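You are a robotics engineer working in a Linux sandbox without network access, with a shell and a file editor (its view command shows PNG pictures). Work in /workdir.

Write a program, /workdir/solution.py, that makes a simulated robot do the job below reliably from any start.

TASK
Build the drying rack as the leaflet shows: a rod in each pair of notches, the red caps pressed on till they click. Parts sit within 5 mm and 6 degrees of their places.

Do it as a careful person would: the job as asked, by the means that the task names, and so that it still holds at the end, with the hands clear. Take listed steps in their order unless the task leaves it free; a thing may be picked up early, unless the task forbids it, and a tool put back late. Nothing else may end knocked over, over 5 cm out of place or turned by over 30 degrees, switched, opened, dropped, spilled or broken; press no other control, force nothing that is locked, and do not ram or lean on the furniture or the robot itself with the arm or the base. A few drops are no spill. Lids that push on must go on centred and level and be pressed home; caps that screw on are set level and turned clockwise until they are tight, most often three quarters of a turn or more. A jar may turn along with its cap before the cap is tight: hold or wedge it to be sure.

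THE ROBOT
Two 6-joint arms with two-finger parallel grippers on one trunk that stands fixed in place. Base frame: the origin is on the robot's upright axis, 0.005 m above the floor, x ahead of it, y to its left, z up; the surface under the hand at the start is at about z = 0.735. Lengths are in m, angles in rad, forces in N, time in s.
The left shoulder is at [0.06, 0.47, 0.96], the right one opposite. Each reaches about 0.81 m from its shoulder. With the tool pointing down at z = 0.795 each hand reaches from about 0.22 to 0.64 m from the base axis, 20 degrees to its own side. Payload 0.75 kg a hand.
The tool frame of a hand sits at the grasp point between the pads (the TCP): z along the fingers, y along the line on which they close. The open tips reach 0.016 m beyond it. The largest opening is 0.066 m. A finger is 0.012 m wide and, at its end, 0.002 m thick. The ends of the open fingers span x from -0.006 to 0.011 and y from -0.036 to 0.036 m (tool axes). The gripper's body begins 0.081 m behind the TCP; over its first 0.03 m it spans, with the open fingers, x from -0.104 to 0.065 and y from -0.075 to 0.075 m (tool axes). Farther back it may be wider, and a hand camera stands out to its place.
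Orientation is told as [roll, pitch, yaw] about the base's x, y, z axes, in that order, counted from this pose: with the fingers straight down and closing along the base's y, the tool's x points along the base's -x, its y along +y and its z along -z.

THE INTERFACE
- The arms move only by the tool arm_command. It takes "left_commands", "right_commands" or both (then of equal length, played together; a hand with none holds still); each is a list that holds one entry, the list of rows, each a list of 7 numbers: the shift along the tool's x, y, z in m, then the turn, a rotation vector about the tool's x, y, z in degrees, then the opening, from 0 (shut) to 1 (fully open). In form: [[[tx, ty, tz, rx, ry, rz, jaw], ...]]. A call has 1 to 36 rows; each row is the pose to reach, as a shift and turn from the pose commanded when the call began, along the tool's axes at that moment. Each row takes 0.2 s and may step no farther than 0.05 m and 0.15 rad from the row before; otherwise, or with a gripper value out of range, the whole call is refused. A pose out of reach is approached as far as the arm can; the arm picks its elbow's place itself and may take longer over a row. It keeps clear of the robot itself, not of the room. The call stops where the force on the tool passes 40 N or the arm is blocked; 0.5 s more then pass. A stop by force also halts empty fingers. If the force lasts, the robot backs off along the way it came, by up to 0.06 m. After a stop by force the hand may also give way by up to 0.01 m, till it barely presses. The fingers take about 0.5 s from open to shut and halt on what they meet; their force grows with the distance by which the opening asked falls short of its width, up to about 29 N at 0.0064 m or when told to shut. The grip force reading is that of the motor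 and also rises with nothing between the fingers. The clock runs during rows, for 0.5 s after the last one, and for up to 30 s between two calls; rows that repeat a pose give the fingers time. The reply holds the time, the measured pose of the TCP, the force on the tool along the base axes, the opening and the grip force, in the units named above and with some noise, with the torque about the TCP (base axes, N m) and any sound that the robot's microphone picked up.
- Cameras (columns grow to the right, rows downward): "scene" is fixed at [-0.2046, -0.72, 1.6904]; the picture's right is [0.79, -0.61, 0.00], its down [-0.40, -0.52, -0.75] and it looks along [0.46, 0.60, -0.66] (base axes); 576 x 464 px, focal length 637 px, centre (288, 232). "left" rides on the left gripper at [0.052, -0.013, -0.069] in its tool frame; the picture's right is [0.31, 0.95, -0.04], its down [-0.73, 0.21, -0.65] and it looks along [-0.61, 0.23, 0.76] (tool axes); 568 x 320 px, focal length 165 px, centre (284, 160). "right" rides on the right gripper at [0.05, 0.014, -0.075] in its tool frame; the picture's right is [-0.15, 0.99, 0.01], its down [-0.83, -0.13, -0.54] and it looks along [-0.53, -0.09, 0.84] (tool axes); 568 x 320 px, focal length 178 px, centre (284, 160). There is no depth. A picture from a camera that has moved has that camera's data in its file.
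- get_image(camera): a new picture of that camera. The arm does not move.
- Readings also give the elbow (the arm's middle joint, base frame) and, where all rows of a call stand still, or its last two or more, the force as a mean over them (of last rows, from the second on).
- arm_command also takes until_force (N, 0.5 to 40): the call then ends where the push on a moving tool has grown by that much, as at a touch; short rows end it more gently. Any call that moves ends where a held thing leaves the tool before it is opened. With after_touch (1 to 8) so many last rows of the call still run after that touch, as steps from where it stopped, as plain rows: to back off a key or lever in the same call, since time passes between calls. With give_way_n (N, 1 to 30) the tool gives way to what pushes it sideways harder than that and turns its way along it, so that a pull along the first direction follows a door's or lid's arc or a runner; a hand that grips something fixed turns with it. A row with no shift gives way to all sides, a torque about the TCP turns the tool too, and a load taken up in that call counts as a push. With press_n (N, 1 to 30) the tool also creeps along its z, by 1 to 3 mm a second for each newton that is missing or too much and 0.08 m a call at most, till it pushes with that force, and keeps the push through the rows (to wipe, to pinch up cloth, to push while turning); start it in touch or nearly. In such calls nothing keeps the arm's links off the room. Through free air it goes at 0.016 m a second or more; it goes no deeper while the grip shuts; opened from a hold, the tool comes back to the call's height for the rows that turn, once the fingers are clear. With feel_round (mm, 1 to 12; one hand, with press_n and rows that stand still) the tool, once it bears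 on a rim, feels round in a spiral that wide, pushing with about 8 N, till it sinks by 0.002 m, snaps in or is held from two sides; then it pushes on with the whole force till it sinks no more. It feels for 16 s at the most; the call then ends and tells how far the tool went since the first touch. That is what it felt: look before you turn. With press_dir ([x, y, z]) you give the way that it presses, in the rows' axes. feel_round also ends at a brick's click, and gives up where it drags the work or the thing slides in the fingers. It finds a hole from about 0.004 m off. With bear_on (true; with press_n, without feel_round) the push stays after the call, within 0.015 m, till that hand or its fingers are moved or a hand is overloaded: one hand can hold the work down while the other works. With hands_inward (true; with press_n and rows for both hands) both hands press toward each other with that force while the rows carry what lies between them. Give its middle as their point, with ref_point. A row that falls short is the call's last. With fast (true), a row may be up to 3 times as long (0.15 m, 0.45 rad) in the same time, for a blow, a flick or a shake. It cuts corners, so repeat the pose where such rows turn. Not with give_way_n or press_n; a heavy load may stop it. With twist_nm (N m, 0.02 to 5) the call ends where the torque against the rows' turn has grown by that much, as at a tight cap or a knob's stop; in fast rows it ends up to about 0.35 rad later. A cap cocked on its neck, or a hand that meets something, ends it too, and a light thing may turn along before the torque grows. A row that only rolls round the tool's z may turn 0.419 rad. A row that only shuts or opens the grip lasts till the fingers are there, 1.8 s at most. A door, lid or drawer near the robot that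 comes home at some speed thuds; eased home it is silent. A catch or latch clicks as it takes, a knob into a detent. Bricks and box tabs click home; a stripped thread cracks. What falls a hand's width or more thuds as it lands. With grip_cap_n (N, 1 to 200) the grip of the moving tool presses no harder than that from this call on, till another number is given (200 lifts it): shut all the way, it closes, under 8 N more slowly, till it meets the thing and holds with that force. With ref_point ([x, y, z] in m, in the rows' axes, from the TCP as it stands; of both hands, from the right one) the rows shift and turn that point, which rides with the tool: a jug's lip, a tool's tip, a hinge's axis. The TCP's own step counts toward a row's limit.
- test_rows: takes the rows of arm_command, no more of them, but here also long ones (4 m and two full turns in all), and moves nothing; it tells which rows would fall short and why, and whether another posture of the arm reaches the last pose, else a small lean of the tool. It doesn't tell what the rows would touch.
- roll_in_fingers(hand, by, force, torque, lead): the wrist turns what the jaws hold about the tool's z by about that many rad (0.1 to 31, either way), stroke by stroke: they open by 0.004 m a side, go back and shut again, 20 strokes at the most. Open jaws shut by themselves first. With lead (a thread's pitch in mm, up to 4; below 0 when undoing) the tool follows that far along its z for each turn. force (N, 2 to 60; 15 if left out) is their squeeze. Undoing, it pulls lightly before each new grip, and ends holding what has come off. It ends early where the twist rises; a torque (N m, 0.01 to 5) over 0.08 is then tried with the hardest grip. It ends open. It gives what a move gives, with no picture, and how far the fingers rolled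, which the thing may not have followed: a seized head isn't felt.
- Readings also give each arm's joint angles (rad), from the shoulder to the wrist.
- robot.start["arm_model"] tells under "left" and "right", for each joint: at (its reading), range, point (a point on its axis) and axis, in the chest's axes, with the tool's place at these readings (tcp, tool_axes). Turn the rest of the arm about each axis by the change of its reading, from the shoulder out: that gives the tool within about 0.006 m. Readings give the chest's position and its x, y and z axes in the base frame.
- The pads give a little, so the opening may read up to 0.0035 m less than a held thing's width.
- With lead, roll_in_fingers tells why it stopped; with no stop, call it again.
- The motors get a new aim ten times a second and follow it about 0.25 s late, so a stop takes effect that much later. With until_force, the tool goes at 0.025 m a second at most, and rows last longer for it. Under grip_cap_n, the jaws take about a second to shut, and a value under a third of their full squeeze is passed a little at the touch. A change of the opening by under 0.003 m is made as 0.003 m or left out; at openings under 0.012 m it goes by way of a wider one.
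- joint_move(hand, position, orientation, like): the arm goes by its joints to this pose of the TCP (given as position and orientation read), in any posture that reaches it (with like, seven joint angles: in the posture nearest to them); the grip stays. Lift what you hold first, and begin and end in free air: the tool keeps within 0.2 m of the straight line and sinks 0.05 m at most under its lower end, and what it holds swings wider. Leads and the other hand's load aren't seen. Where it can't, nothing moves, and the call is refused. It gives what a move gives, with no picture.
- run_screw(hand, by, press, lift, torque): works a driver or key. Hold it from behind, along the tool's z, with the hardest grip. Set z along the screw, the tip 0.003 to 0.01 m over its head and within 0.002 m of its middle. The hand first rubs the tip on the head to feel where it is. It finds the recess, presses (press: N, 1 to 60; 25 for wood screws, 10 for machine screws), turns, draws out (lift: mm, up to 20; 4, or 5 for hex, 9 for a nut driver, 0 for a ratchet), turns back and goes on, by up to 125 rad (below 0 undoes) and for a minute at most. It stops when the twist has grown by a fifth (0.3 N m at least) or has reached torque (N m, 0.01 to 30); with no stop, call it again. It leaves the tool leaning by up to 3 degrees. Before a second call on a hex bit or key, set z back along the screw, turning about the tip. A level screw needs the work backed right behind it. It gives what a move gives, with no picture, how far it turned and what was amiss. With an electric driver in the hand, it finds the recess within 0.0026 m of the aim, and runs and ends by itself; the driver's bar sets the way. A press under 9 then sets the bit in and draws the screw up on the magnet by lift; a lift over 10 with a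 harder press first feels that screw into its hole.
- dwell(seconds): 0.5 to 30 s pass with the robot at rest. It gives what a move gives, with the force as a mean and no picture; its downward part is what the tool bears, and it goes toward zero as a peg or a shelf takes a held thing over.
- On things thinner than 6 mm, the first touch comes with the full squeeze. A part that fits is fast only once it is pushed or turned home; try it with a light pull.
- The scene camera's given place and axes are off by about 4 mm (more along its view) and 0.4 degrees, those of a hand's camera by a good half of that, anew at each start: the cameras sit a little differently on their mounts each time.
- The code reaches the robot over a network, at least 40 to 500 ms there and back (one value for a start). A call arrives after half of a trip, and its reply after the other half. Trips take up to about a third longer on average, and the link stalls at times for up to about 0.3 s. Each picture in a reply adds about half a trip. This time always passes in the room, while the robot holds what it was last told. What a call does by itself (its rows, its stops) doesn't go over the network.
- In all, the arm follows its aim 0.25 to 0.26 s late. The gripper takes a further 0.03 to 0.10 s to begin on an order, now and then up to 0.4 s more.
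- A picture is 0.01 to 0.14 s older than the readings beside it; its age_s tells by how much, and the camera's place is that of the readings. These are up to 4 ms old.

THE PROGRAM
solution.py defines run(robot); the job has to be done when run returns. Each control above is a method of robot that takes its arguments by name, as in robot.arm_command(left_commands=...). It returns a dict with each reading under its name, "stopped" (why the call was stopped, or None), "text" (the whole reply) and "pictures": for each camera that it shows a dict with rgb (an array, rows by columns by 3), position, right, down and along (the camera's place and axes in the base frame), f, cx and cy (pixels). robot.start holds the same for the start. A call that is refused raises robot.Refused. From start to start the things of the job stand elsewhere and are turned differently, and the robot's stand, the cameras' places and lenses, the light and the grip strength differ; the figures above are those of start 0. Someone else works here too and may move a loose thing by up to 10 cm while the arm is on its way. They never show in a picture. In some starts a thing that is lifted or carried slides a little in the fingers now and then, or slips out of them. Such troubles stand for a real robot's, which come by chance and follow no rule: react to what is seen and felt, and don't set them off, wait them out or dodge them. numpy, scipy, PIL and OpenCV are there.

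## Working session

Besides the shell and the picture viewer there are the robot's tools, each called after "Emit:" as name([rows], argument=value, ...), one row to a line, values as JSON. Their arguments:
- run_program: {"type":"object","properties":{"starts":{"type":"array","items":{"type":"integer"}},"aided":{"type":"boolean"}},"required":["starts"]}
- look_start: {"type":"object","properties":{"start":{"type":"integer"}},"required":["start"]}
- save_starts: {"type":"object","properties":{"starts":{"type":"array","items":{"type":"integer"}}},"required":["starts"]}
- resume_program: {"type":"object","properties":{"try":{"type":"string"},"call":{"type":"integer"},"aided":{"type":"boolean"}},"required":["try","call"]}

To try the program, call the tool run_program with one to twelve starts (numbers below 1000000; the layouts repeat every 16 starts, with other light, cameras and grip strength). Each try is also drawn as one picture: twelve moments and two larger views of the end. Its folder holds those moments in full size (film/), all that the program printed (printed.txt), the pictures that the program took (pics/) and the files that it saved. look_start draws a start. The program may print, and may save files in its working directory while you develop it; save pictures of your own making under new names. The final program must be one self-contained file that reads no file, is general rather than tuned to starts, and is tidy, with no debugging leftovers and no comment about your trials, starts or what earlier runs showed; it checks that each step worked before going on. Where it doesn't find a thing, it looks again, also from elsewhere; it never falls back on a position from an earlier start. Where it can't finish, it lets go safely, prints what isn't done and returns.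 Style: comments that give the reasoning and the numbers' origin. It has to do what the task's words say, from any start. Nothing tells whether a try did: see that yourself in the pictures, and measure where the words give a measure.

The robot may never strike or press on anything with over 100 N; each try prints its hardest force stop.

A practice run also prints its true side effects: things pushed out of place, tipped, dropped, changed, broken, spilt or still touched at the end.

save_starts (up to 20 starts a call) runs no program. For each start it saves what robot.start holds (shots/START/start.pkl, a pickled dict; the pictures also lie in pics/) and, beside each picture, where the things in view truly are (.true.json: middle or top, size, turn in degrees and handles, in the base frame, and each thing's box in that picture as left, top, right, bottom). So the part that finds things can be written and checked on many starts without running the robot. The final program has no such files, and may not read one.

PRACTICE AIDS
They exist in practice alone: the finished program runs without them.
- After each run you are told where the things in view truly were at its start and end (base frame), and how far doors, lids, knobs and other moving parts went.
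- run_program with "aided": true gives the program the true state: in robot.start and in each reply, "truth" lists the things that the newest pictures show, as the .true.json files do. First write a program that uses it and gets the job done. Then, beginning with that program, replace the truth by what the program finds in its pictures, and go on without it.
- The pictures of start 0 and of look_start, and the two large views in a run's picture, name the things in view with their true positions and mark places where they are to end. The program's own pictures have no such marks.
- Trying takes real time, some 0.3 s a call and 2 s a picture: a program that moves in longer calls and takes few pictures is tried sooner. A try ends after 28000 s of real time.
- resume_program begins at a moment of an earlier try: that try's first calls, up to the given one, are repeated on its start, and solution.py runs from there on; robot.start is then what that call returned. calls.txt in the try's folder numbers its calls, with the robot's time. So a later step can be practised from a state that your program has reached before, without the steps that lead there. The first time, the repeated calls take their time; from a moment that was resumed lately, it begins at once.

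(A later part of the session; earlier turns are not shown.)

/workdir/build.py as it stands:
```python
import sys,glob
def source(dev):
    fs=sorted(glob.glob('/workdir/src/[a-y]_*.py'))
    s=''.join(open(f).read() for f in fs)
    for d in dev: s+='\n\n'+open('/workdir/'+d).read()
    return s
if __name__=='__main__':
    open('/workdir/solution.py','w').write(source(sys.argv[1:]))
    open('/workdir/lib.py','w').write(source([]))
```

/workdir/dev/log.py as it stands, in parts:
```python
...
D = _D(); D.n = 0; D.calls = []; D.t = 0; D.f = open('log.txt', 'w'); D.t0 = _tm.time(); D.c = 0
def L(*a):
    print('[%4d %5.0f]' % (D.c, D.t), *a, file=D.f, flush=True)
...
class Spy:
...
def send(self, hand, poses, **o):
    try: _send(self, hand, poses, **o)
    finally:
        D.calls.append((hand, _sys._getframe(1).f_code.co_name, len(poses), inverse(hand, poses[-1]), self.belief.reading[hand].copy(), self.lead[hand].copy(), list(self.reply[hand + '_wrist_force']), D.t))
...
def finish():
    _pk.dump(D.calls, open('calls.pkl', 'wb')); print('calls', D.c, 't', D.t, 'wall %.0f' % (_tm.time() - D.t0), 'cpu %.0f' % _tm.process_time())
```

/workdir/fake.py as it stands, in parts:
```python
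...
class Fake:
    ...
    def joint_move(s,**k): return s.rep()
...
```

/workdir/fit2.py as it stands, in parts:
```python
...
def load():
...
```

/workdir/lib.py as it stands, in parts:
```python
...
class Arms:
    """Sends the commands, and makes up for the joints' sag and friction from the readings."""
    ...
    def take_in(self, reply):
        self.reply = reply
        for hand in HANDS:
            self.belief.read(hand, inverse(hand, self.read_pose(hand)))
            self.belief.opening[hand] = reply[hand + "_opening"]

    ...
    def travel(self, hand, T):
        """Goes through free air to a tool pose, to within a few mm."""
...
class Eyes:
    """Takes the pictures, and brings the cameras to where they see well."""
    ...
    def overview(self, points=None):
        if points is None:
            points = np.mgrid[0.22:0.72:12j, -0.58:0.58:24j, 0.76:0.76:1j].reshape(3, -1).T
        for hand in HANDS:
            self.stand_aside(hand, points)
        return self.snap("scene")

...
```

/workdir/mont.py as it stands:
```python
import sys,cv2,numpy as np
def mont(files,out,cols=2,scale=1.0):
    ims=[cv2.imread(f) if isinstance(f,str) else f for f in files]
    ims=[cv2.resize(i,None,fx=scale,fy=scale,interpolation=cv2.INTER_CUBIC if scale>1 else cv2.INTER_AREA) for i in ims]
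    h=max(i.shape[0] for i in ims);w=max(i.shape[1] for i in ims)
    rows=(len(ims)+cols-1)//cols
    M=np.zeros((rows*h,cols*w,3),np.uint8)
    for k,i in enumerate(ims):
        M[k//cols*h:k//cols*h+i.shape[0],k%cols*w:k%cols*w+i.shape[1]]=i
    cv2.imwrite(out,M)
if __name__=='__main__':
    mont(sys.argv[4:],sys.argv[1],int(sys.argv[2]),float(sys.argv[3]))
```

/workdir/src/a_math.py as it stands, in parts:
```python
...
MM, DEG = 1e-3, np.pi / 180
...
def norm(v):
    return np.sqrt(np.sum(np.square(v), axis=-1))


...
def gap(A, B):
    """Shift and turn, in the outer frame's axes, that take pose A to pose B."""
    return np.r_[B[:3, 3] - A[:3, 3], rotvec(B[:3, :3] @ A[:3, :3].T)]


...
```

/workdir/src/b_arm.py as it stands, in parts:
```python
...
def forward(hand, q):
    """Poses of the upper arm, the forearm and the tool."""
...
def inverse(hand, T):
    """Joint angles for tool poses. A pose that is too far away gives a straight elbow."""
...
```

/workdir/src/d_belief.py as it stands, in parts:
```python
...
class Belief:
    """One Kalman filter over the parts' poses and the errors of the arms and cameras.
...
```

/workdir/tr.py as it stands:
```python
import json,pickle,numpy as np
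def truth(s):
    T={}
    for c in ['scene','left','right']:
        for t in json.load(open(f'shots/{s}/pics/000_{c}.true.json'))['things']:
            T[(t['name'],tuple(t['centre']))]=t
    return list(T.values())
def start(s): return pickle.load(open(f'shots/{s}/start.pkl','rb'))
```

Emit:
run_program(starts=[32,33,34,37,40,42])

```text
start 32: the program ran to its end; ended at 314 s after 221 calls; force stops 0; side effects: none; picture: runs/008_start32/film.png
truly, at the start (base frame, m): drying rack base middle [0.42, 0.141, 0.756], turned -74.0 degrees; wooden rack post middle [0.628, -0.138, 0.754], turned -168.0 degrees; wooden rack post middle [0.593, -0.145, 0.754], turned -168.0 degrees; wooden rack post middle [0.558, -0.152, 0.754], turned -168.0 degrees; wooden rack post middle [0.523, -0.159, 0.754], turned -168.0 degrees; teal notched rail middle [0.483, -0.164, 0.75], turned -168.0 degrees; teal notched rail middle [0.406, -0.186, 0.75], turned -169.0 degrees; wooden drying rod middle [0.306, 0.532, 0.753], turned 105.0 degrees; wooden drying rod middle [0.314, 0.503, 0.753], turned -75.0 degrees; wooden drying rod middle [0.321, 0.474, 0.753], turned -75.0 degrees; wooden drying rod middle [0.329, 0.445, 0.753], turned -75.0 degrees; yellow notched rail middle [0.37, -0.188, 0.75], turned -168.0 degrees; yellow notched rail middle [0.445, -0.172, 0.75], turned -168.0 degrees; wooden drying rod middle [0.337, 0.416, 0.753], turned -75.0 degrees; wooden drying rod middle [0.345, 0.387, 0.753], turned -75.0 degrees; wooden drying rod middle [0.352, 0.358, 0.753], turned -75.0 degrees
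truly, at the end (base frame, m): drying rack base middle [0.42, 0.141, 0.756], turned -74.0 degrees; wooden rack post middle [0.628, -0.138, 0.754], turned -168.0 degrees; wooden rack post middle [0.593, -0.145, 0.754], turned -168.0 degrees; wooden rack post middle [0.558, -0.152, 0.754], turned -168.0 degrees; wooden rack post middle [0.523, -0.159, 0.754], turned -168.0 degrees; teal notched rail middle [0.483, -0.164, 0.75], turned -168.0 degrees; teal notched rail middle [0.406, -0.186, 0.75], turned -169.0 degrees; wooden drying rod middle [0.306, 0.532, 0.753], turned 105.0 degrees; wooden drying rod middle [0.314, 0.503, 0.753], turned -75.0 degrees; wooden drying rod middle [0.321, 0.474, 0.753], turned -75.0 degrees; wooden drying rod middle [0.329, 0.445, 0.753], turned -75.0 degrees; yellow notched rail middle [0.37, -0.188, 0.75], turned -168.0 degrees; yellow notched rail middle [0.445, -0.172, 0.75], turned -168.0 degrees; wooden drying rod middle [0.337, 0.416, 0.753], turned -75.0 degrees; wooden drying rod middle [0.345, 0.387, 0.753], turned -75.0 degrees; wooden drying rod middle [0.352, 0.358, 0.753], turned -75.0 degrees
calls 221 t 313.7 wall 221 cpu 15

start 33: the program ran to its end; ended at 278 s after 216 calls; force stops 0; side effects: none; picture: runs/008_start33/film.png
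truly, at the start (base frame, m): drying rack base middle [0.519, 0.03, 0.761], turned -104.0 degrees; wooden rack post middle [0.581, -0.275, 0.759], turned -176.0 degrees; wooden rack post middle [0.544, -0.278, 0.759], turned -176.0 degrees; wooden rack post middle [0.507, -0.281, 0.759], turned -176.0 degrees; wooden rack post middle [0.468, -0.268, 0.759], turned 4.0 degrees; teal notched rail middle [0.389, -0.277, 0.755], turned -174.0 degrees; teal notched rail middle [0.348, -0.29, 0.755], turned -178.0 degrees; wooden drying rod middle [0.418, 0.445, 0.758], turned 95.0 degrees; wooden drying rod middle [0.421, 0.414, 0.758], turned -85.0 degrees; wooden drying rod middle [0.423, 0.383, 0.758], turned -85.0 degrees; wooden drying rod middle [0.426, 0.351, 0.758], turned -85.0 degrees; yellow notched rail middle [0.428, -0.284, 0.755], turned 4.0 degrees; yellow notched rail middle [0.301, -0.306, 0.755], turned 3.0 degrees; wooden drying rod middle [0.428, 0.32, 0.758], turned -85.0 degrees; wooden drying rod middle [0.431, 0.289, 0.758], turned -85.0 degrees; wooden drying rod middle [0.433, 0.257, 0.758], turned -85.0 degrees
truly, at the end (base frame, m): drying rack base middle [0.519, 0.03, 0.761], turned -104.0 degrees; wooden rack post middle [0.581, -0.275, 0.759], turned -176.0 degrees; wooden rack post middle [0.544, -0.278, 0.759], turned -176.0 degrees; wooden rack post middle [0.507, -0.281, 0.759], turned -176.0 degrees; wooden rack post middle [0.468, -0.268, 0.759], turned 4.0 degrees; teal notched rail middle [0.389, -0.277, 0.755], turned -174.0 degrees; teal notched rail middle [0.348, -0.29, 0.755], turned -178.0 degrees; wooden drying rod middle [0.418, 0.445, 0.758], turned 95.0 degrees; wooden drying rod middle [0.421, 0.414, 0.758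], turned -85.0 degrees; wooden drying rod middle [0.423, 0.383, 0.758], turned -85.0 degrees; wooden drying rod middle [0.426, 0.351, 0.758], turned -85.0 degrees; yellow notched rail middle [0.428, -0.284, 0.755], turned 4.0 degrees; yellow notched rail middle [0.301, -0.306, 0.755], turned 3.0 degrees; wooden drying rod middle [0.428, 0.32, 0.758], turned -85.0 degrees; wooden drying rod middle [0.431, 0.289, 0.758], turned -85.0 degrees; wooden drying rod middle [0.433, 0.257, 0.758], turned -85.0 degrees
calls 216 t 277.6 wall 193 cpu 13

start 34: the program ran to its end; ended at 275 s after 211 calls; force stops 0; side effects: none; picture: runs/008_start34/film.png
truly, at the start (base frame, m): drying rack base middle [0.399, 0.166, 0.763], turned -66.0 degrees; wooden rack post middle [0.596, -0.067, 0.761], turned -164.0 degrees; wooden rack post middle [0.562, -0.077, 0.761], turned -164.0 degrees; wooden rack post middle [0.527, -0.086, 0.761], turned -164.0 degrees; wooden rack post middle [0.493, -0.096, 0.761], turned -164.0 degrees; teal notched rail middle [0.416, -0.114, 0.757], turned 16.0 degrees; teal notched rail middle [0.342, -0.135, 0.757], turned 16.0 degrees; wooden drying rod middle [0.28, 0.594, 0.76], turned -79.0 degrees; wooden drying rod middle [0.285, 0.565, 0.76], turned -79.0 degrees; wooden drying rod middle [0.291, 0.535, 0.76], turned -79.0 degrees; wooden drying rod middle [0.297, 0.505, 0.76], turned -79.0 degrees; yellow notched rail middle [0.379, -0.125, 0.757], turned 16.0 degrees; yellow notched rail middle [0.453, -0.104, 0.757], turned 16.0 degrees; wooden drying rod middle [0.303, 0.476, 0.76], turned -79.0 degrees; wooden drying rod middle [0.309, 0.446, 0.76], turned -79.0 degrees; wooden drying rod middle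 [0.315, 0.417, 0.76], turned -79.0 degrees
truly, at the end (base frame, m): drying rack base middle [0.399, 0.166, 0.763], turned -66.0 degrees; wooden rack post middle [0.596, -0.067, 0.761], turned -164.0 degrees; wooden rack post middle [0.562, -0.077, 0.761], turned -164.0 degrees; wooden rack post middle [0.527, -0.086, 0.761], turned -164.0 degrees; wooden rack post middle [0.493, -0.096, 0.761], turned -164.0 degrees; teal notched rail middle [0.416, -0.114, 0.757], turned 16.0 degrees; teal notched rail middle [0.342, -0.135, 0.757], turned 16.0 degrees; wooden drying rod middle [0.28, 0.594, 0.76], turned -79.0 degrees; wooden drying rod middle [0.285, 0.565, 0.76], turned -79.0 degrees; wooden drying rod middle [0.291, 0.535, 0.76], turned -79.0 degrees; wooden drying rod middle [0.297, 0.505, 0.76], turned -79.0 degrees; yellow notched rail middle [0.379, -0.125, 0.757], turned 16.0 degrees; yellow notched rail middle [0.453, -0.104, 0.757], turned 16.0 degrees; wooden drying rod middle [0.303, 0.476, 0.76], turned -79.0 degrees; wooden drying rod middle [0.309, 0.446, 0.76], turned -79.0 degrees; wooden drying rod middle [0.315, 0.417, 0.76], turned -79.0 degrees
calls 211 t 274.4 wall 197 cpu 13

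start 37: the program ran to its end; ended at 357 s after 225 calls; force stops 0; side effects: none; picture: runs/008_start37/film.png
truly, at the start (base frame, m): drying rack base middle [0.567, -0.063, 0.768], turned -94.0 degrees; wooden rack post middle [0.619, -0.406, 0.766], turned 163.0 degrees; wooden rack post middle [0.575, -0.397, 0.765], turned 172.0 degrees; wooden rack post middle [0.537, -0.392, 0.765], turned 172.0 degrees; wooden rack post middle [0.499, -0.387, 0.765], turned 172.0 degrees; teal notched rail middle [0.335, -0.362, 0.761], turned 172.0 degrees; teal notched rail middle [0.376, -0.367, 0.761], turned 172.0 degrees; wooden drying rod middle [0.551, 0.377, 0.764], turned 83.0 degrees; wooden drying rod middle [0.547, 0.345, 0.764], turned -97.0 degrees; wooden drying rod middle [0.543, 0.313, 0.764], turned -97.0 degrees; wooden drying rod middle [0.539, 0.282, 0.764], turned -97.0 degrees; yellow notched rail middle [0.457, -0.378, 0.761], turned 172.0 degrees; yellow notched rail middle [0.417, -0.373, 0.761], turned -11.0 degrees; wooden drying rod middle [0.535, 0.25, 0.764], turned -97.0 degrees; wooden drying rod middle [0.531, 0.218, 0.764], turned -97.0 degrees; wooden drying rod middle [0.527, 0.186, 0.764], turned -97.0 degrees
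truly, at the end (base frame, m): drying rack base middle [0.567, -0.063, 0.768], turned -94.0 degrees; wooden rack post middle [0.619, -0.406, 0.766], turned 163.0 degrees; wooden rack post middle [0.575, -0.397, 0.765], turned 172.0 degrees; wooden rack post middle [0.537, -0.392, 0.765], turned 172.0 degrees; wooden rack post middle [0.499, -0.387, 0.765], turned 172.0 degrees; teal notched rail middle [0.335, -0.362, 0.761], turned 172.0 degrees; teal notched rail middle [0.376, -0.367, 0.761], turned 172.0 degrees; wooden drying rod middle [0.551, 0.377, 0.764], turned 83.0 degrees; wooden drying rod middle [0.547, 0.345, 0.764], turned -97.0 degrees; wooden drying rod middle [0.543, 0.313, 0.764], turned -97.0 degrees; wooden drying rod middle [0.539, 0.282, 0.764], turned -97.0 degrees; yellow notched rail middle [0.457, -0.378, 0.761], turned 172.0 degrees; yellow notched rail middle [0.417, -0.373, 0.761], turned -11.0 degrees; wooden drying rod middle [0.535, 0.25, 0.764], turned -97.0 degrees; wooden drying rod middle [0.531, 0.218, 0.764], turned -97.0 degrees; wooden drying rod middle [0.527, 0.186, 0.764], turned -97.0 degrees
calls 225 t 356.3 wall 242 cpu 15

start 40: the program ran to its end; ended at 274 s after 227 calls; force stops 0; side effects: none; picture: runs/008_start40/film.png
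truly, at the start (base frame, m): drying rack base middle [0.561, -0.143, 0.764], turned -122.0 degrees; wooden rack post middle [0.591, -0.473, 0.762], turned 165.0 degrees; wooden rack post middle [0.556, -0.464, 0.762], turned 165.0 degrees; wooden rack post middle [0.521, -0.455, 0.762], turned 165.0 degrees; wooden rack post middle [0.485, -0.446, 0.762], turned 165.0 degrees; teal notched rail middle [0.323, -0.404, 0.758], turned -16.0 degrees; teal notched rail middle [0.37, -0.413, 0.758], turned 165.0 degrees; wooden drying rod middle [0.591, 0.287, 0.761], turned 82.0 degrees; wooden drying rod middle [0.587, 0.257, 0.761], turned -98.0 degrees; wooden drying rod middle [0.583, 0.226, 0.761], turned -98.0 degrees; wooden drying rod middle [0.578, 0.196, 0.761], turned -98.0 degrees; yellow notched rail middle [0.447, -0.433, 0.758], turned -15.0 degrees; yellow notched rail middle [0.409, -0.423, 0.758], turned 165.0 degrees; wooden drying rod middle [0.574, 0.165, 0.761], turned -98.0 degrees; wooden drying rod middle [0.57, 0.135, 0.761], turned -98.0 degrees; wooden drying rod middle [0.566, 0.105, 0.761], turned -98.0 degrees
truly, at the end (base frame, m): drying rack base middle [0.494, -0.147, 0.764], turned -127.0 degrees; wooden rack post middle [0.591, -0.473, 0.762], turned 165.0 degrees; wooden rack post middle [0.556, -0.464, 0.762], turned 165.0 degrees; wooden rack post middle [0.521, -0.455, 0.762], turned 165.0 degrees; wooden rack post middle [0.485, -0.446, 0.762], turned 165.0 degrees; teal notched rail middle [0.323, -0.404, 0.758], turned -16.0 degrees; teal notched rail middle [0.37, -0.413, 0.758], turned 165.0 degrees; wooden drying rod middle [0.591, 0.287, 0.761], turned 82.0 degrees; wooden drying rod middle [0.587, 0.257, 0.761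], turned -98.0 degrees; wooden drying rod middle [0.583, 0.227, 0.761], turned -98.0 degrees; wooden drying rod middle [0.579, 0.196, 0.761], turned -98.0 degrees; yellow notched rail middle [0.447, -0.433, 0.758], turned -15.0 degrees; yellow notched rail middle [0.409, -0.423, 0.758], turned 165.0 degrees; wooden drying rod middle [0.574, 0.166, 0.761], turned -98.0 degrees; wooden drying rod middle [0.57, 0.135, 0.761], turned -98.0 degrees; wooden drying rod middle [0.566, 0.105, 0.761], turned -98.0 degrees
calls 227 t 274.1 wall 194 cpu 13

start 42: the program ran to its end; ended at 310 s after 236 calls; force stops 0; side effects: none; picture: runs/008_start42/film.png
truly, at the start (base frame, m): drying rack base middle [0.526, 0.051, 0.753], turned -66.0 degrees; wooden rack post middle [0.699, -0.232, 0.751], turned -161.0 degrees; wooden rack post middle [0.664, -0.244, 0.751], turned -161.0 degrees; wooden rack post middle [0.628, -0.256, 0.751], turned -161.0 degrees; wooden rack post middle [0.593, -0.269, 0.751], turned -161.0 degrees; teal notched rail middle [0.514, -0.293, 0.747], turned -161.0 degrees; teal notched rail middle [0.433, -0.333, 0.747], turned 21.0 degrees; wooden drying rod middle [0.396, 0.453, 0.75], turned 103.0 degrees; wooden drying rod middle [0.404, 0.422, 0.75], turned -77.0 degrees; wooden drying rod middle [0.411, 0.391, 0.75], turned -77.0 degrees; wooden drying rod middle [0.418, 0.36, 0.75], turned -77.0 degrees; yellow notched rail middle [0.476, -0.307, 0.747], turned 19.0 degrees; yellow notched rail middle [0.558, -0.288, 0.747], turned -162.0 degrees; wooden drying rod middle [0.426, 0.329, 0.75], turned -77.0 degrees; wooden drying rod middle [0.433, 0.299, 0.75], turned -77.0 degrees; wooden drying rod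 middle [0.44, 0.268, 0.75], turned -77.0 degrees
truly, at the end (base frame, m): drying rack base middle [0.526, 0.051, 0.753], turned -66.0 degrees; wooden rack post middle [0.699, -0.232, 0.751], turned -161.0 degrees; wooden rack post middle [0.664, -0.244, 0.751], turned -161.0 degrees; wooden rack post middle [0.628, -0.256, 0.751], turned -161.0 degrees; wooden rack post middle [0.593, -0.269, 0.751], turned -161.0 degrees; teal notched rail middle [0.514, -0.293, 0.747], turned -161.0 degrees; teal notched rail middle [0.433, -0.333, 0.747], turned 21.0 degrees; wooden drying rod middle [0.396, 0.453, 0.75], turned 103.0 degrees; wooden drying rod middle [0.404, 0.422, 0.75], turned -77.0 degrees; wooden drying rod middle [0.411, 0.391, 0.75], turned -77.0 degrees; wooden drying rod middle [0.418, 0.36, 0.75], turned -77.0 degrees; yellow notched rail middle [0.476, -0.307, 0.747], turned 19.0 degrees; yellow notched rail middle [0.558, -0.288, 0.747], turned -162.0 degrees; wooden drying rod middle [0.426, 0.329, 0.75], turned -77.0 degrees; wooden drying rod middle [0.433, 0.299, 0.75], turned -77.0 degrees; wooden drying rod middle [0.44, 0.268, 0.75], turned -77.0 degrees
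calls 236 t 309.6 wall 222 cpu 14
```

```bash
cd /workdir && cat runs/008_start40/log.txt | cut -c1-220; grep -v settle runs/008_start37/log.txt | cut -c1-220 | sed -n '1,12p;26,30p'; grep -h scale runs/008*/log.txt;  grep -h settle runs/008*/log.txt | awk '{print $(NF-1),$NF}' | sort | uniq -c
```

```text
[  11    17]   see v2 left  base0 0.90/1314(11.1,1.3)
[  13    22]   see v3 left  base0 0.16/1424(0.0,0.0)
[  16    30]   see v4 left  base0 0.07/1296(0.0,0.0)
[  19    38]   see v5 left  base0 0.24/1486(0.0,0.0)
[  21    41]   see v6 left  base0 0.24/1524(0.0,0.0)
[  23    46]   see v7 left  base0 0.13/1174(0.0,0.0)
[  27    56]   see v8 right  base0 0.12/1343(0.0,0.0)
[  29    62]   see v9 right  base0 0.28/1688(0.0,0.0)
[  31    65]   see v10 right  base0 0.34/1460(0.0,0.0)
[  33    70]   see v11 right  base0 0.08/1110(0.0,0.0)
[  35    74]   see v12 right  base0 0.07/1373(0.0,0.0)
[  37    80]   see v13 right  base0 0.24/1305(0.0,0.0)
[  38    83]   see v1 scene  base0 0.93/1175(0.6,0.1)
[  38    83]   see v2 left  base0 0.90/1319(0.3,0.0)
[  38    83]   see v3 left  base0 0.17/1432(0.0,0.0)
[  38    83]   see v4 left  base0 0.07/1309(0.0,0.0)
[  38    83]   see v5 left  base0 0.30/1486(0.0,0.0)
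[  38    83]   see v6 left  base0 0.20/1466(0.0,0.0)
[  38    83]   see v7 left  base0 0.11/1192(0.0,0.0)
[  38    83]   see v8 right  base0 0.15/1227(0.0,0.0)
[  38    83]   see v9 right  base0 0.28/1691(0.0,0.0)
[  38    83]   see v10 right  base0 0.34/1442(0.0,0.0)
[  38    83]   see v11 right  base0 0.24/1102(0.0,0.0)
[  38    83]   see v12 right  base0 0.26/1166(0.0,0.0)
[  38    83]   see v13 right 
[  38    83] scale 0.968652248505818 table 0.7388848839830395 [ 569.29 -146.87  738.88]
[  38    83] left [-0.17  0.06 -0.11  0.42 -1.07 -0.06] [ 0.   -0.12  0.15  0.12  0.09  0.  ] [ 0.01 -0.22 -0.2 ] [-0.02  0.15  0.44  0.    0.03  0.02] [2.37 2.39 2.36 0.29 0.29 0.3 ]
[  38    83] right [0. 0. 0. 0. 0. 0.] [0. 0. 0. 0. 0. 0.] [0. 0. 0.] [0. 0. 0. 0. 0. 0.] [2.5 2.5 2.5 0.3 0.3 0.3]
[  43    93]   see v15 right  base0 0.08/221(26.2,4.2) teal1 0.77/445(16.7,4.3) teal2 0.96/153(19.5,4.6) yell3 0.88/871(12.7,4.2) yell4 0.83/666(14.9,4.4) cap7 0.91/177(8.8,4.2)
[  45    96]   see v16 right  base0 0.06/114(0.8,0.3) teal1 0.75/897(1.6,0.1) teal2 0.86/427(1.2,0.4) yell3 0.67/693(1.6,0.3) yell4 0.87/813(1.5,0.2) cap5 0.90/84(1.5,0.5) cap6 0.90/132(1.9,0.3) cap7 0.91/103(1.9,0.3)
[  58   112] settle False 12
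[  70   124] settle False 12
[  77   130] settle True 7
[  89   141] settle False 12
[ 102   155] settle False 12
[ 114   166] settle False 12
[ 126   177] settle False 12
[ 138   188] settle False 12
[ 151   202] settle False 12
[ 163   214] settle False 12
[ 175   225] settle False 12
[ 187   236] settle False 12
[ 190   239] settle True 3
[ 202   250] settle False 12
[ 214   261] settle False 12
[ 226   272] settle False 12
[  11    21]   see v2 left  base0 0.60/1466(23.1,4.1)
[  14    32]   see v3 left  base0 0.76/1228(11.4,1.3)
[  16    36]   see v4 left  base0 0.83/1220(1.3,0.3)
[  18    43]   see v5 left  base0 0.69/1259(2.5,0.1)
[  20    48]   see v6 left  base0 0.72/1521(1.1,0.1)
[  23    59]   see v7 left  base0 0.78/1489(1.2,0.1)
[  27    70]   see v8 right  base0 0.62/1669(5.3,2.1)
[  29    76]   see v9 right  base0 0.84/1215(6.6,0.8)
[  32    85]   see v10 right  base0 0.85/1315(0.8,0.6)
[  34    89]   see v11 right  base0 0.84/1521(1.1,0.2)
[  37    99]   see v12 right  base0 0.75/1316(2.3,0.4)
[  40   109]   see v13 right  base0 0.82/1530(0.5,0.3)
[  41   114] scale 0.9956755656838624 table 0.7452513467725006 [566.18 -65.32 745.25]
[  41   114] left [-0.52 -0.23  0.27  0.75 -1.49  2.78] [ 0.   -0.02 -0.57 -0.3   0.82  0.  ] [-1.15 -0.28 -0.04] [-1.97 -2.4  -1.79 -0.28 -0.03  0.13] [0.4  0.46 1.06 0.06 0.19 0.23]
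[  41   114] right [-0.3   0.04  0.49  0.55  0.87  1.49] [ 0.    0.74  0.67 -1.98 -0.23  0.  ] [ 1.17  0.15 -0.03] [ 2.09  2.61 -4.47 -0.05  0.03  0.04] [0.44 0.48 1.02 0.08 0.2  0.24]
[  46   123]   see v15 right  base0 0.68/446(0.7,0.1) teal1 0.83/130(1.2,0.3) teal2 0.71/272(1.2,0.3) yell3 0.72/428(2.0,0.7) yell4 0.77/638(1.5,0.7) cap5 0.80/65(4.3,0.1) cap7 0.84/96(3.6,0.1) cap8 0.80/83(3.7,0.2)
[  48   128]   see v16 right  teal1 0.81/815(1.2,1.1) teal2 0.79/813(1.1,0.4) yell3 0.80/843(1.0,0.2) yell4 0.84/798(0.9,0.5) cap5 0.85/119(1.1,0.1) cap6 0.81/82(5.6,0.2) cap7 0.85/26(1.2,0.2)
[  38    97] scale 0.9416656608957154 table 0.7328347403700094 [415.3  142.32 732.83]
[  38    88] scale 0.9730822262377363 table 0.7396112952263274 [515.12  26.17 739.61]
[  37    79] scale 0.9424241118414792 table 0.7395057311168511 [393.94 167.07 739.51]
[  41   114] scale 0.9956755656838624 table 0.7452513467725006 [566.18 -65.32 745.25]
[  38    83] scale 0.968652248505818 table 0.7388848839830395 [ 569.29 -146.87  738.88]
[  41   101] scale 0.9855910913193703 table 0.7297659326615611 [525.61  46.54 729.77]
     74 False 12
      4 True 10
      1 True 11
      2 True 3
      4 True 4
      3 True 5
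      3 True 6
      1 True 7
      2 True 8
      2 True 9
```

View /workdir/runs/008_start40/film.png

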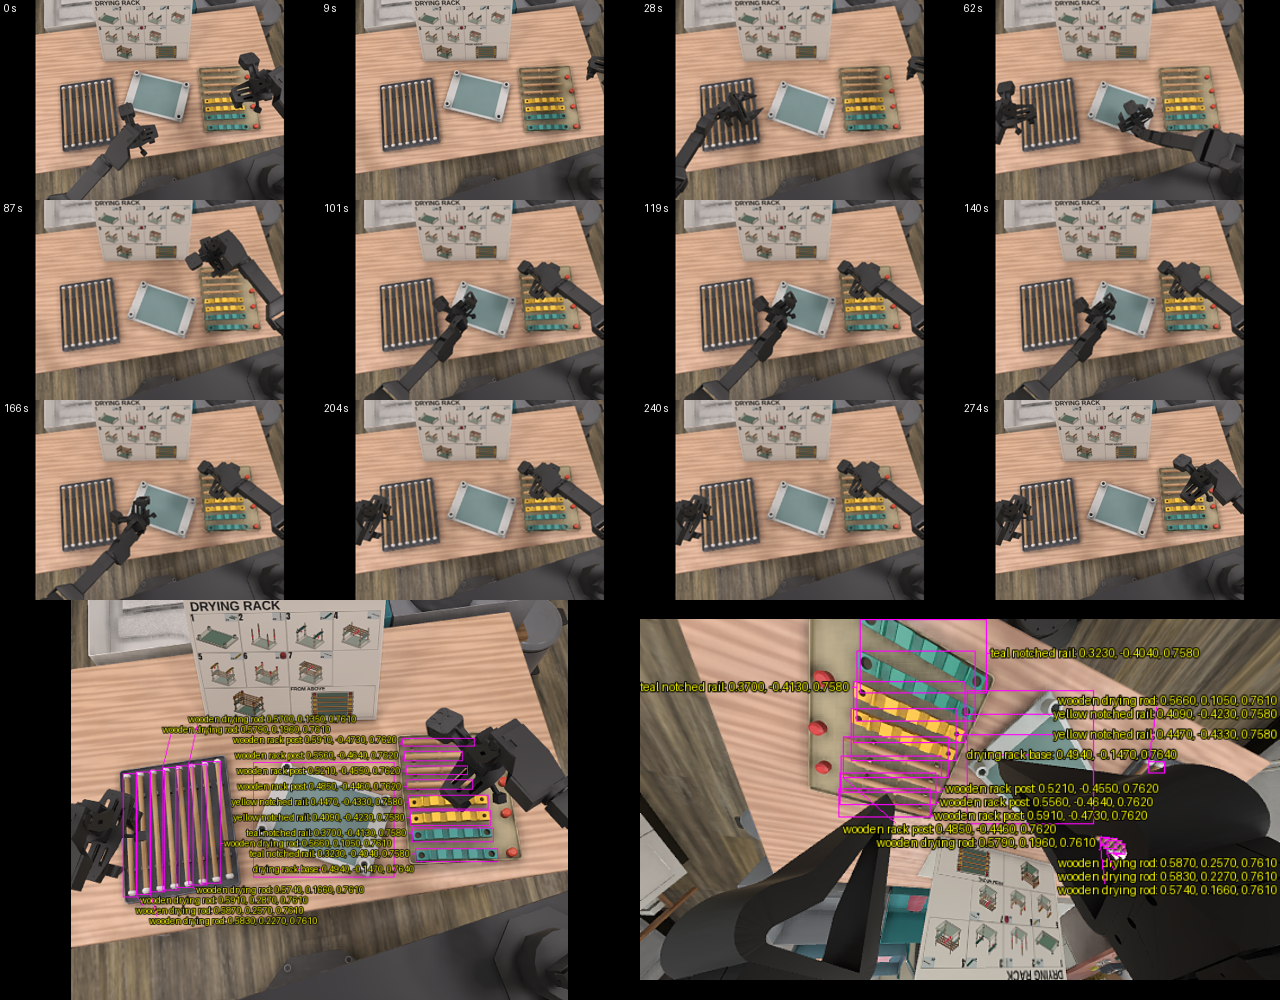

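```bash
cd /workdir && export OMP_NUM_THREADS=1 && cat > t_servo.py <<'E'
from off import *
import matplotlib
E
python t_servo.py 2>&1 | tail -1; cat > t_servo.py <<'E'
from off import *
C=pickle.load(open('runs/008_start33/calls.pkl','rb'))
n=0
for h,f,rows,qc,q,lead,F,t in C:
    if f=='step':
        n+=1
        if n>40: break
        T=forward(h,q)[2];Tc=forward(h,qc)[2]
        if n==1: q0=q;T0=T;print(q)
        print(h[0],rows,(qc-q0)/DEG,(q-q0)/DEG,(Tc-T0)[:3,3]/MM,(T-T0)[:3,3]/MM)
E
python t_servo.py
```

```text
ModuleNotFoundError: No module named 'matplotlib'
[-0.52  0.69  1.34 -0.59  1.19 -1.02]
l 1 [-0.15 -1.71 -0.24  0.03  0.2  -0.11] [0. 0. 0. 0. 0. 0.] [ 2.15 -2.88 16.26] [0. 0. 0.]
l 2 [-0.09 -2.98 -0.72  0.37  0.55 -0.5 ] [-0.04 -0.78 -0.09  0.29  0.32 -0.54] [ 5.46 -3.34 29.41] [ 0.6 -0.1  7. ]
l 1 [ 0.01 -3.69 -1.15  0.51  0.68 -0.51] [-0.04 -1.64 -0.34  0.34  0.56 -0.64] [ 8.35 -3.72 37.71] [ 2.2 -1.1 15.7]
l 1 [ 0.1  -3.81 -1.4   0.61  0.64 -0.45] [ 0.1  -1.82 -0.59  0.39  0.52 -0.56] [10.35 -3.52 39.86] [ 4.6 -0.8 18.4]
l 1 [ 0.1  -3.8  -1.48  0.67  0.63 -0.44] [ 0.12 -1.81 -0.6   0.4   0.53 -0.55] [10.73 -3.58 40.07] [ 4.7 -0.7 18.4]
l 1 [ 0.08 -3.8  -1.55  0.73  0.6  -0.45] [ 0.07 -1.82 -0.96  0.54  0.57 -0.59] [11.04 -3.72 40.27] [ 6.  -1.5 20. ]
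l 1 [ 0.1  -3.78 -1.36  0.68  0.56 -0.42] [ 0.08 -1.85 -0.93  0.51  0.52 -0.57] [10.48 -3.32 39.31] [ 6.1 -1.5 20.1]
l 1 [ 0.11 -3.76 -1.21  0.66  0.54 -0.41] [ 0.08 -1.85 -0.93  0.51  0.52 -0.57] [ 9.86 -2.92 38.27] [ 6.1 -1.5 20.1]
l 1 [ 0.12 -3.73 -1.05  0.64  0.53 -0.4 ] [ 0.1  -1.86 -0.86  0.69  0.45 -0.55] [ 9.23 -2.52 37.24] [ 6.3 -0.8 19.6]
l 1 [ 0.12 -3.69 -0.93  0.5   0.57 -0.4 ] [ 0.1  -1.79 -0.63  0.64  0.39 -0.51] [ 8.45 -2.6  36.56] [ 5.3 -0.4 17.9]
l 1 [ 0.12 -3.7  -0.99  0.39  0.64 -0.44] [ 0.09 -1.79 -0.58  0.63  0.35 -0.49] [ 8.33 -2.94 37.1 ] [ 5.2 -0.4 17.7]
l 1 [ 0.12 -3.71 -1.07  0.29  0.75 -0.49] [ 0.1  -1.84 -0.54  0.67  0.6  -0.62] [ 8.28 -3.27 37.79] [ 4.3  0.1 17.9]
l 2 [ 0.41 -1.67 -1.49 -0.15 -0.49  0.9 ] [ 0.29 -1.42 -0.64  0.3  -0.21  0.58] [13.15 -3.38 22.03] [ 7.7 -0.4 15. ]
l 1 [ 0.48 -0.52 -1.75 -0.23 -0.81  1.05] [ 0.35 -0.34 -0.66  0.06 -0.91  1.14] [14.12 -3.18 13.08] [ 8.7 -0.5  5.7]
l 1 [ 0.51 -0.13 -1.99 -0.15 -0.63  0.81] [ 0.35  0.13 -1.01  0.09 -0.81  0.92] [14.28 -2.86 10.67] [ 9.2 -0.8  3.1]
l 1 [ 0.54 -0.08 -1.99 -0.09 -0.53  0.72] [ 0.38  0.11 -0.98  0.1  -0.84  0.8 ] [14.07 -2.33 10.09] [ 9.4 -0.5  3.1]
l 1 [ 0.55 -0.01 -2.   -0.04 -0.41  0.71] [ 0.42  0.19 -1.05  0.11 -0.83  0.84] [13.72 -2.    9.51] [ 9.8 -0.3  2.7]
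l 1 [ 0.53  0.   -1.98  0.01 -0.3   0.67] [ 0.41  0.48 -1.52  0.28 -0.21  0.54] [13.09 -1.82  9.21] [ 9.5 -0.2  2.4]
l 1 [ 0.51 -0.18 -1.61 -0.05 -0.62  0.84] [ 0.41  0.48 -1.52  0.28 -0.21  0.54] [12.67 -1.71  9.13] [ 9.5 -0.2  2.4]
l 1 [ 0.49 -0.37 -1.25 -0.12 -0.94  1.02] [ 0.43  0.48 -1.53  0.19 -0.52  0.97] [12.25 -1.59  9.06] [10.6 -0.7  2.4]
l 1 [ 0.46 -0.56 -0.89 -0.13 -1.04  0.89] [ 0.41  0.45 -0.59  0.16 -1.15  1.09] [11.05 -1.12  8.96] [ 8.3  0.9 -2. ]
l 1 [ 0.45 -0.73 -1.18 -0.11 -0.7   0.69] [ 0.42  0.48 -0.63  0.16 -1.09  0.92] [11.41 -1.74 11.98] [ 8.3  0.9 -2. ]
l 1 [ 0.43 -0.91 -1.44 -0.1  -0.4   0.59] [ 0.42  0.47 -0.64  0.21 -0.66  0.61] [11.75 -2.35 15.01] [ 7.   1.5 -1.8]
l 1 [ 0.4  -1.1  -1.7  -0.13 -0.4   0.72] [ 0.46  0.49 -0.7   0.06 -0.64  0.65] [12.98 -3.38 17.94] [ 7.3  1.2 -1.4]
l 1 [ 0.17 -1.46 -0.56 -0.34 -1.44  1.48] [ 0.28  0.52 -0.48  0.14 -1.43  1.34] [10.38 -4.   15.63] [ 7.8  0.  -3.2]
l 1 [ 0.13 -1.79  0.02 -0.52 -1.62  1.55] [ 0.19  0.38 -0.34  0.07 -1.52  1.39] [ 8.47 -3.78 16.02] [ 7.1 -0.6 -2.6]
l 1 [ 0.14 -2.03  0.5  -0.65 -1.74  1.59] [ 0.16  0.01  0.37  0.05 -1.47  1.37] [ 7.06 -3.15 16.  ] [ 4.1  0.7 -2.6]
l 1 [ 0.17 -2.01  0.48 -0.77 -1.9   1.65] [ 0.15 -0.08  0.68 -0.14 -1.91  1.34] [ 7.75 -3.43 16.06] [ 4.1  0.4 -3.1]
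l 1 [ 0.21 -1.92  0.24 -0.75 -1.74  1.72] [ 0.17 -0.13  0.78 -0.27 -2.01  1.43] [ 8.43 -3.49 16.46] [ 4.1  0.3 -3. ]
l 1 [ 0.24 -1.81 -0.06 -0.65 -1.52  1.74] [ 0.17 -0.13  0.78 -0.27 -2.01  1.43] [ 9.1  -3.48 16.79] [ 4.1  0.3 -3. ]
l 1 [ 0.27 -1.69 -0.37 -0.54 -1.29  1.76] [ 0.17 -0.18  0.69 -0.27 -1.64  1.89] [ 9.77 -3.47 17.12] [ 3.4  0.4 -2. ]
l 1 [ 0.29 -1.54 -0.61 -0.44 -1.32  1.45] [ 0.19 -0.15  0.23 -0.23 -1.44  1.46] [10.95 -3.54 16.76] [ 4.9 -0.4 -0. ]
l 1 [ 0.31 -1.4  -0.53 -0.36 -1.5   1.44] [ 0.2  -0.13  0.13 -0.2  -1.36  1.43] [11.14 -3.08 14.96] [ 5.2 -0.4  0.3]
l 1 [ 0.31 -1.27 -0.38 -0.3  -1.73  1.45] [ 0.28 -0.13  0.14 -0.25 -1.37  1.61] [11.11 -2.63 12.94] [ 5.6 -0.   0.3]
l 1 [ 0.27 -1.15 -0.24 -0.21 -1.95  1.34] [ 0.29 -0.13  0.12 -0.11 -1.59  1.25] [10.79 -2.45 10.93] [6.6 0.2 0.1]
l 1 [ 0.21 -1.03 -0.08 -0.22 -2.01  1.48] [ 0.28 -0.13  0.2  -0.04 -2.    1.2 ] [ 9.77 -2.41  9.04] [ 7.5  0.1 -0.6]
l 1 [ 0.12 -0.19 -0.13 -0.41 -2.27  2.01] [ 0.24  0.02  0.18 -0.08 -1.96  1.7 ] [ 8.82 -3.2   1.99] [ 7.  -0.1 -1.8]
l 1 [ 0.06  0.33 -0.12 -0.54 -2.4   2.08] [ 0.22  0.49  0.28 -0.23 -2.45  2.03] [ 7.95 -3.54 -2.51] [ 7.1 -0.4 -6.4]
l 1 [ 0.02  0.52 -0.18 -0.56 -2.2   1.92] [ 0.21  0.59  0.21 -0.33 -2.38  2.1 ] [ 6.98 -3.66 -3.79] [ 6.9 -0.8 -6.7]
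l 1 [-0.01  0.64 -0.19 -0.51 -2.04  1.71] [ 0.08  0.85  0.29 -0.23 -2.35  1.8 ] [ 6.15 -3.49 -4.86] [ 5.3 -0.9 -9.5]
```

```bash
cd /workdir && export OMP_NUM_THREADS=1 && cat > t_servo.py <<'E'
from off import *
R=[]
for f in glob.glob('runs/008_start*/calls.pkl'):
    C=pickle.load(open(f,'rb'))
    for a,b in zip(C,C[1:]):
        if b[1]=='step' and a[0]==b[0] and b[2]==1:
            h=a[0];g=gap(forward(h,a[3])[2],forward(h,b[3])[2]);m=gap(forward(h,a[4])[2],forward(h,b[4])[2])
            R.append([norm(g[:3])/MM,norm(g[3:])/DEG,norm(m[:3])/MM,norm(m[3:])/DEG,*(abs(b[4]-a[4])/DEG),b[7]-a[7]])
R=np.array(R);R=R[np.argsort(R[:,0])]
print(R[:45])
for c in np.array_split(R,16): print(c.mean(0),(c[:,2]<.15).mean().round(2))
E
python t_servo.py
```

```text
[[0.35 0.13 0.   0.   0.   0.   0.   0.   0.   0.   1.  ]
 [0.35 0.13 0.51 0.19 0.02 0.03 0.01 0.18 0.   0.01 1.  ]
 [0.37 0.2  0.9  0.   0.08 0.07 0.18 0.04 0.14 0.03 1.1 ]
 [0.37 0.3  1.08 0.3  0.05 0.01 0.2  0.41 0.1  0.65 1.1 ]
 [0.38 0.13 0.24 0.11 0.02 0.02 0.03 0.11 0.03 0.05 0.9 ]
 [0.38 0.13 0.   0.   0.   0.   0.   0.   0.   0.   0.9 ]
 [0.38 0.19 0.   0.06 0.01 0.01 0.01 0.02 0.01 0.07 1.  ]
 [0.38 0.16 0.   0.   0.   0.   0.   0.   0.   0.   1.  ]
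 [0.38 0.16 1.3  0.65 0.07 0.17 0.1  0.08 0.09 0.75 1.  ]
 [0.39 0.16 0.14 0.   0.01 0.   0.02 0.01 0.01 0.03 1.1 ]
 [0.39 0.18 1.34 0.06 0.01 0.05 0.13 0.1  0.11 0.15 1.  ]
 [0.39 0.18 0.81 0.46 0.04 0.03 0.01 0.25 0.34 0.57 0.9 ]
 [0.4  0.1  2.21 0.35 0.05 0.01 0.36 0.15 0.04 0.04 0.9 ]
 [0.4  0.25 0.88 0.16 0.06 0.07 0.02 0.04 0.02 0.09 1.  ]
 [0.4  0.06 0.59 0.31 0.03 0.01 0.08 0.03 0.12 0.21 1.  ]
 [0.4  0.04 0.14 0.   0.02 0.01 0.02 0.   0.01 0.02 1.1 ]
 [0.4  0.13 0.1  0.   0.01 0.   0.01 0.   0.01 0.01 0.9 ]
 [0.41 0.15 1.51 0.41 0.02 0.02 0.04 0.01 0.37 0.05 1.  ]
 [0.42 0.17 0.35 0.52 0.02 0.01 0.04 0.09 0.01 0.55 1.1 ]
 [0.43 0.14 0.24 0.08 0.02 0.01 0.01 0.04 0.08 0.02 1.  ]
 [0.44 0.1  0.14 0.   0.02 0.01 0.01 0.   0.01 0.01 1.  ]
 [0.44 0.18 0.   0.   0.   0.   0.   0.   0.   0.   0.9 ]
 [0.44 0.12 1.81 0.31 0.01 0.07 0.18 0.03 0.05 0.01 1.  ]
 [0.44 0.12 0.   0.   0.   0.   0.   0.   0.   0.   0.9 ]
 [0.44 0.12 0.   0.   0.   0.   0.   0.   0.   0.   0.9 ]
 [0.44 0.18 1.21 0.51 0.01 0.01 0.01 0.09 0.32 0.42 1.  ]
 [0.45 0.16 0.   0.11 0.04 0.05 0.07 0.04 0.15 0.05 1.1 ]
 [0.45 0.1  1.21 0.21 0.05 0.06 0.16 0.24 0.05 0.08 1.3 ]
 [0.45 0.13 1.19 0.46 0.04 0.08 0.02 0.03 0.14 0.34 1.1 ]
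 [0.46 0.19 3.38 0.67 0.   0.47 0.34 0.07 0.53 0.15 1.  ]
 [0.46 0.15 1.21 0.11 0.11 0.02 0.01 0.01 0.   0.01 1.2 ]
 [0.46 0.16 0.71 0.67 0.01 0.   0.02 0.19 0.   0.75 1.2 ]
 [0.46 0.18 0.87 0.42 0.05 0.03 0.1  0.48 0.03 0.18 1.  ]
 [0.47 0.15 0.71 0.21 0.   0.02 0.03 0.16 0.15 0.23 0.9 ]
 [0.47 0.14 1.3  0.14 0.11 0.02 0.12 0.18 0.15 0.18 1.2 ]
 [0.47 0.21 3.06 0.93 0.01 0.03 0.07 0.03 0.97 0.07 0.9 ]
 [0.47 0.11 0.58 0.14 0.04 0.04 0.1  0.08 0.13 0.04 1.2 ]
 [0.47 0.19 0.54 0.53 0.04 0.01 0.01 0.05 0.12 0.5  1.3 ]
 [0.47 0.14 1.16 0.12 0.02 0.08 0.31 0.08 0.14 0.09 0.9 ]
 [0.47 0.11 0.   0.   0.   0.   0.   0.   0.   0.   1.  ]
 [0.47 0.19 0.   0.   0.   0.   0.   0.   0.   0.   1.1 ]
 [0.48 0.16 0.87 0.46 0.01 0.   0.01 0.24 0.01 0.43 1.1 ]
 [0.48 0.14 0.33 0.   0.01 0.04 0.1  0.   0.05 0.01 1.1 ]
 [0.48 0.12 0.9  0.31 0.03 0.08 0.   0.02 0.2  0.14 0.9 ]
 [0.49 0.21 1.14 0.54 0.01 0.05 0.06 0.63 0.03 0.97 0.9 ]]
[0.46 0.15 0.79 0.23 0.03 0.04 0.07 0.11 0.11 0.18 1.03] 0.27
[0.6  0.16 0.92 0.28 0.04 0.05 0.09 0.23 0.15 0.24 1.02] 0.27
[0.73 0.17 0.99 0.26 0.03 0.06 0.08 0.18 0.14 0.2  1.03] 0.24
[0.84 0.19 1.22 0.32 0.03 0.07 0.14 0.18 0.19 0.26 1.03] 0.24
[0.96 0.19 1.19 0.31 0.03 0.06 0.09 0.14 0.2  0.15 1.03] 0.21
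[1.1  0.2  1.14 0.3  0.04 0.05 0.1  0.24 0.18 0.23 1.02] 0.08
[1.25 0.22 1.11 0.28 0.03 0.05 0.12 0.18 0.17 0.23 1.02] 0.11
[1.39 0.23 1.33 0.36 0.04 0.07 0.12 0.2  0.16 0.3  1.03] 0.1
[1.55 0.27 1.27 0.29 0.03 0.06 0.15 0.16 0.16 0.19 1.01] 0.16
[1.72 0.27 1.41 0.3  0.05 0.06 0.17 0.17 0.21 0.22 1.05] 0.13
[1.95 0.3  1.46 0.35 0.04 0.07 0.12 0.24 0.2  0.32 1.04] 0.03
[2.3  0.33 1.81 0.38 0.04 0.1  0.17 0.24 0.24 0.29 1.06] 0.1
[2.82 0.32 1.86 0.35 0.04 0.09 0.19 0.2  0.23 0.25 1.06] 0.08
[3.63 0.39 2.53 0.45 0.04 0.15 0.2  0.22 0.25 0.32 1.02] 0.02
[5.46 0.47 4.3  0.6  0.06 0.29 0.32 0.31 0.4  0.41 1.04] 0.02
[8.56 0.76 5.41 0.68 0.07 0.38 0.36 0.41 0.52 0.65 1.04] 0.0
```

```bash
cd /workdir && tail -n 45 exp3.py | cut -c1-200; echo ------; tail -n 30 exp4.py | cut -c1-200
```

```text
def run(robot):
    b=Bot(robot);rng=np.random.default_rng(0)
    np.set_printoptions(precision=2,suppress=True,linewidth=200)
    def go(h,T,**kw):
        q0,q1=ik(h,b.cmd[h]),ik(h,T)
        if q0 is not None and abs(q0-q1).max()>1.5: b.move(h,fk(h,(q0+q1)/2))
        b.move(h,T,hold=1,**kw)
    b.move('left',P(.35,.40,1.0))
    h='right'
    for T in (P(.5,-.2,.9,0,-25,0),P(.35,-.4,.85)):
        go(h,T);q0=ik(h,T)
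        for a in list(np.arange(0,2.1,.25))+list(np.arange(1.75,-2.1,-.25))+[-1.5,-1,-.5,0,0]:
            r=b.move(h,fk(h,q0+np.radians(a)*np.array([1,1,-1,1,1,1])))
            print('Q',a,np.degrees(ik(h,b.meas(h))-q0))
    # gripper close-ups
    go('right',P(.35,-.05,.93))
    go('left',pose([.35,.075,.97],Rz(-np.pi/2)@Ry(-1.4)@R0));
    for w in(0,45,90,135,180):
        b.move('right',P(.35,-.05,.93,0,0,-w+90),jaw=.3);b.pic('left','grip')
    b.move('right',P(.35,-.02,.95,0,0,-90),jaw=.3);b.pic('left','grip')
    b.move('right',P(.35,-.02,.95,0,0,0),jaw=.3);b.pic('left','grip')
    b.move('right',P(.35,-.1,.95,0,0,0),jaw=1)
    go('left',P(.35,.40,1.0))
    C=np.array([0.481,-0.098,0.77])
    a=np.radians(-97);u=np.array([np.cos(a),np.sin(a)]);v=np.array([-u[1],u[0]]);k=.307/.29
    S=C[:2]+k*(.125*u-.082*v)+[.001,-.006]
    go('right',P(*S,.85,0,0,90),jaw=.8);b.pic('right','sock')
    b.move('right',P(*S,.783,0,0,90));b.pic('right','sock')
    b.move('right',b.cmd['right'],jaw=0,hold=3);b.pic('right','sock')
    for i in range(1,5): b.move('right',P(S[0]+.025*i,S[1],.783,0,0,90+3*i),step=.01);b.pic('right','sock')
    b.move('right',b.cmd['right'],jaw=.8,hold=3)
    b.move('right',P(S[0]+.1,S[1],.89,0,0,100))
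    # rail by its end
    b.move('right',P(.3365,-.48,.85,0,0,88),jaw=.6)
    b.move('right',P(.3345,-.48,.772,0,0,89));b.pic('right','rail')
    b.move('right',b.cmd['right'],jaw=0,hold=3);b.pic('right','rail')
    b.move('right',P(.3345,-.48,.85,0,0,89));b.pic('right','rail')
    b.move('right',P(.4,-.4,.9,0,0,20));b.pic('right','rail')
    print(robot.dwell(seconds=10)['text']);b.pic('right','rail')
    b.move('right',P(.3345,-.48,.85,0,0,89));b.pic('right','rail')
    print(b.move('right',P(.3345,-.48,.75,0,0,89),until_force=5)['text']);b.pic('right','rail')
    b.move('right',b.cmd['right'],jaw=.6,hold=3)
    b.move('right',P(.3345,-.48,.85,0,0,89))
    b.save()
------
    np.set_printoptions(precision=2,suppress=True,linewidth=200)
    h='right';T=P(.5,-.25,.9,0,-25,0)
    out=open('out.txt','w')
    def rep(tag,T=T):
        M=b.meas(h);print(tag,np.round((M[:3,3]-T[:3,3])*1e3,1),np.round(np.degrees(Rot.from_matrix(M[:3,:3]@T[:3,:3].T).as_rotvec()),2),'q',np.degrees(ik(h,M)-ik(h,T)),file=out)
    def rows(Ts,**kw):
        R=[]
        for U in Ts:
            D=np.linalg.inv(b.cmd[h])@U;R.append([float(v) for v in np.round(np.r_[D[:3,3],np.degrees(Rot.from_matrix(D[:3,:3]).as_rotvec()),1],7)])
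        b.last=robot.arm_command(right_commands=[R],**kw);b.cmd[h]=Ts[-1].copy()
    b.move(h,T);rep('arrive')
    for i in range(6): rows([T]);rep('zero1')
    for i in range(2): b.last=robot.dwell(seconds=1);rep('dwell')
    for i in range(1,9):
        U=T.copy();U[1,3]+=i*1e-4;rows([U]);rep('y+.1')
    for i in range(1,9):
        U=T.copy();U[1,3]+=i*1e-3;rows([U,U,U]);rep('y+1')
    rows([T]);q0=ik(h,T)
    for i in range(12):
        q=ik(h,b.cmd[h])+.7*(q0-ik(h,b.meas(h)));rows([fk(h,q)]);rep('servo')
    for i in range(6):
        s=rng.choice([-1,1],6)*np.radians([.5,1.5,1.2,.6,.8,.5])
        rows([fk(h,q0+s*a) for a in(1.5,1.5,-1,-1,.7,.7,-.5,-.5,.3,.3,0)]);rep('dither')
    for i in range(1,9):
        U=T.copy();U[2,3]-=i*4e-3;rows([U],until_force=10);rep('down4')
    for i in range(1,6):
        Ts=[]
        for j in range(1,9): U=b.cmd[h].copy();U[2,3]-=j*5e-4;Ts.append(U)
        rows(Ts);rep('down8x.5')
    out.close()
```

```bash
cd /workdir && cat > dev/jit.py <<'E'
def run(robot):
    robot = Spy(robot)
    b = Belief(); arms = Arms(robot, b); eyes = Eyes(robot, b, arms)
    h = 'right'; eyes.overview()
    q = np.array([.4, .6, 1.1, .4, 1.0, .3]); arms.travel(h, forward(h, q)[2])
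    qc = inverse(h, arms.aim[h]); d = np.array([1, 1, -1, 1, 1, 1.]) * DEG
    def jm(T):
        r = robot.joint_move(hand=h, position=T[:3, 3].tolist(), orientation=Rotation.from_matrix(T[:3, :3] @ np.diag([-1., 1, -1])).as_euler('xyz').tolist(), like=list(arms.reply[h + '_joint angles']))
        arms.take_in(r); arms.aim[h] = T
    for mode in ('row', 'jm', 'tiny', 'still', 'slow', 'big', 'jmbig'):
        for sg in (1, -1):
            qc = qc + sg * 3 * d; arms.send(h, forward(h, np.array([qc - sg * 1.5 * d, qc]))[2]); E = []; t = D.t
            for i in range(14):
                s = sg * d * dict(tiny=.002, big=.6, jmbig=.6).get(mode, .1); qc = qc + s
                if mode[:2] == 'jm': jm(forward(h, qc)[2])
                else: arms.send(h, forward(h, np.array([qc] * 3 if mode == 'still' else [qc - s * j / 6 for j in range(5, -1, -1)] if mode == 'slow' else [qc]))[2])
                E.append((b.reading[h] - qc) / DEG)
            E = np.array(E); L(mode, sg, '%.1fs' % ((D.t - t) / 14), E[2:].mean(0), E[2:].std(0)); L('     q3', E[:, 2], '\n                  q6', E[:, 5])
    L(arms.reply['text'])
    finish()
E
python build.py dev/log.py dev/jit.py
```

```text
(no output)
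```

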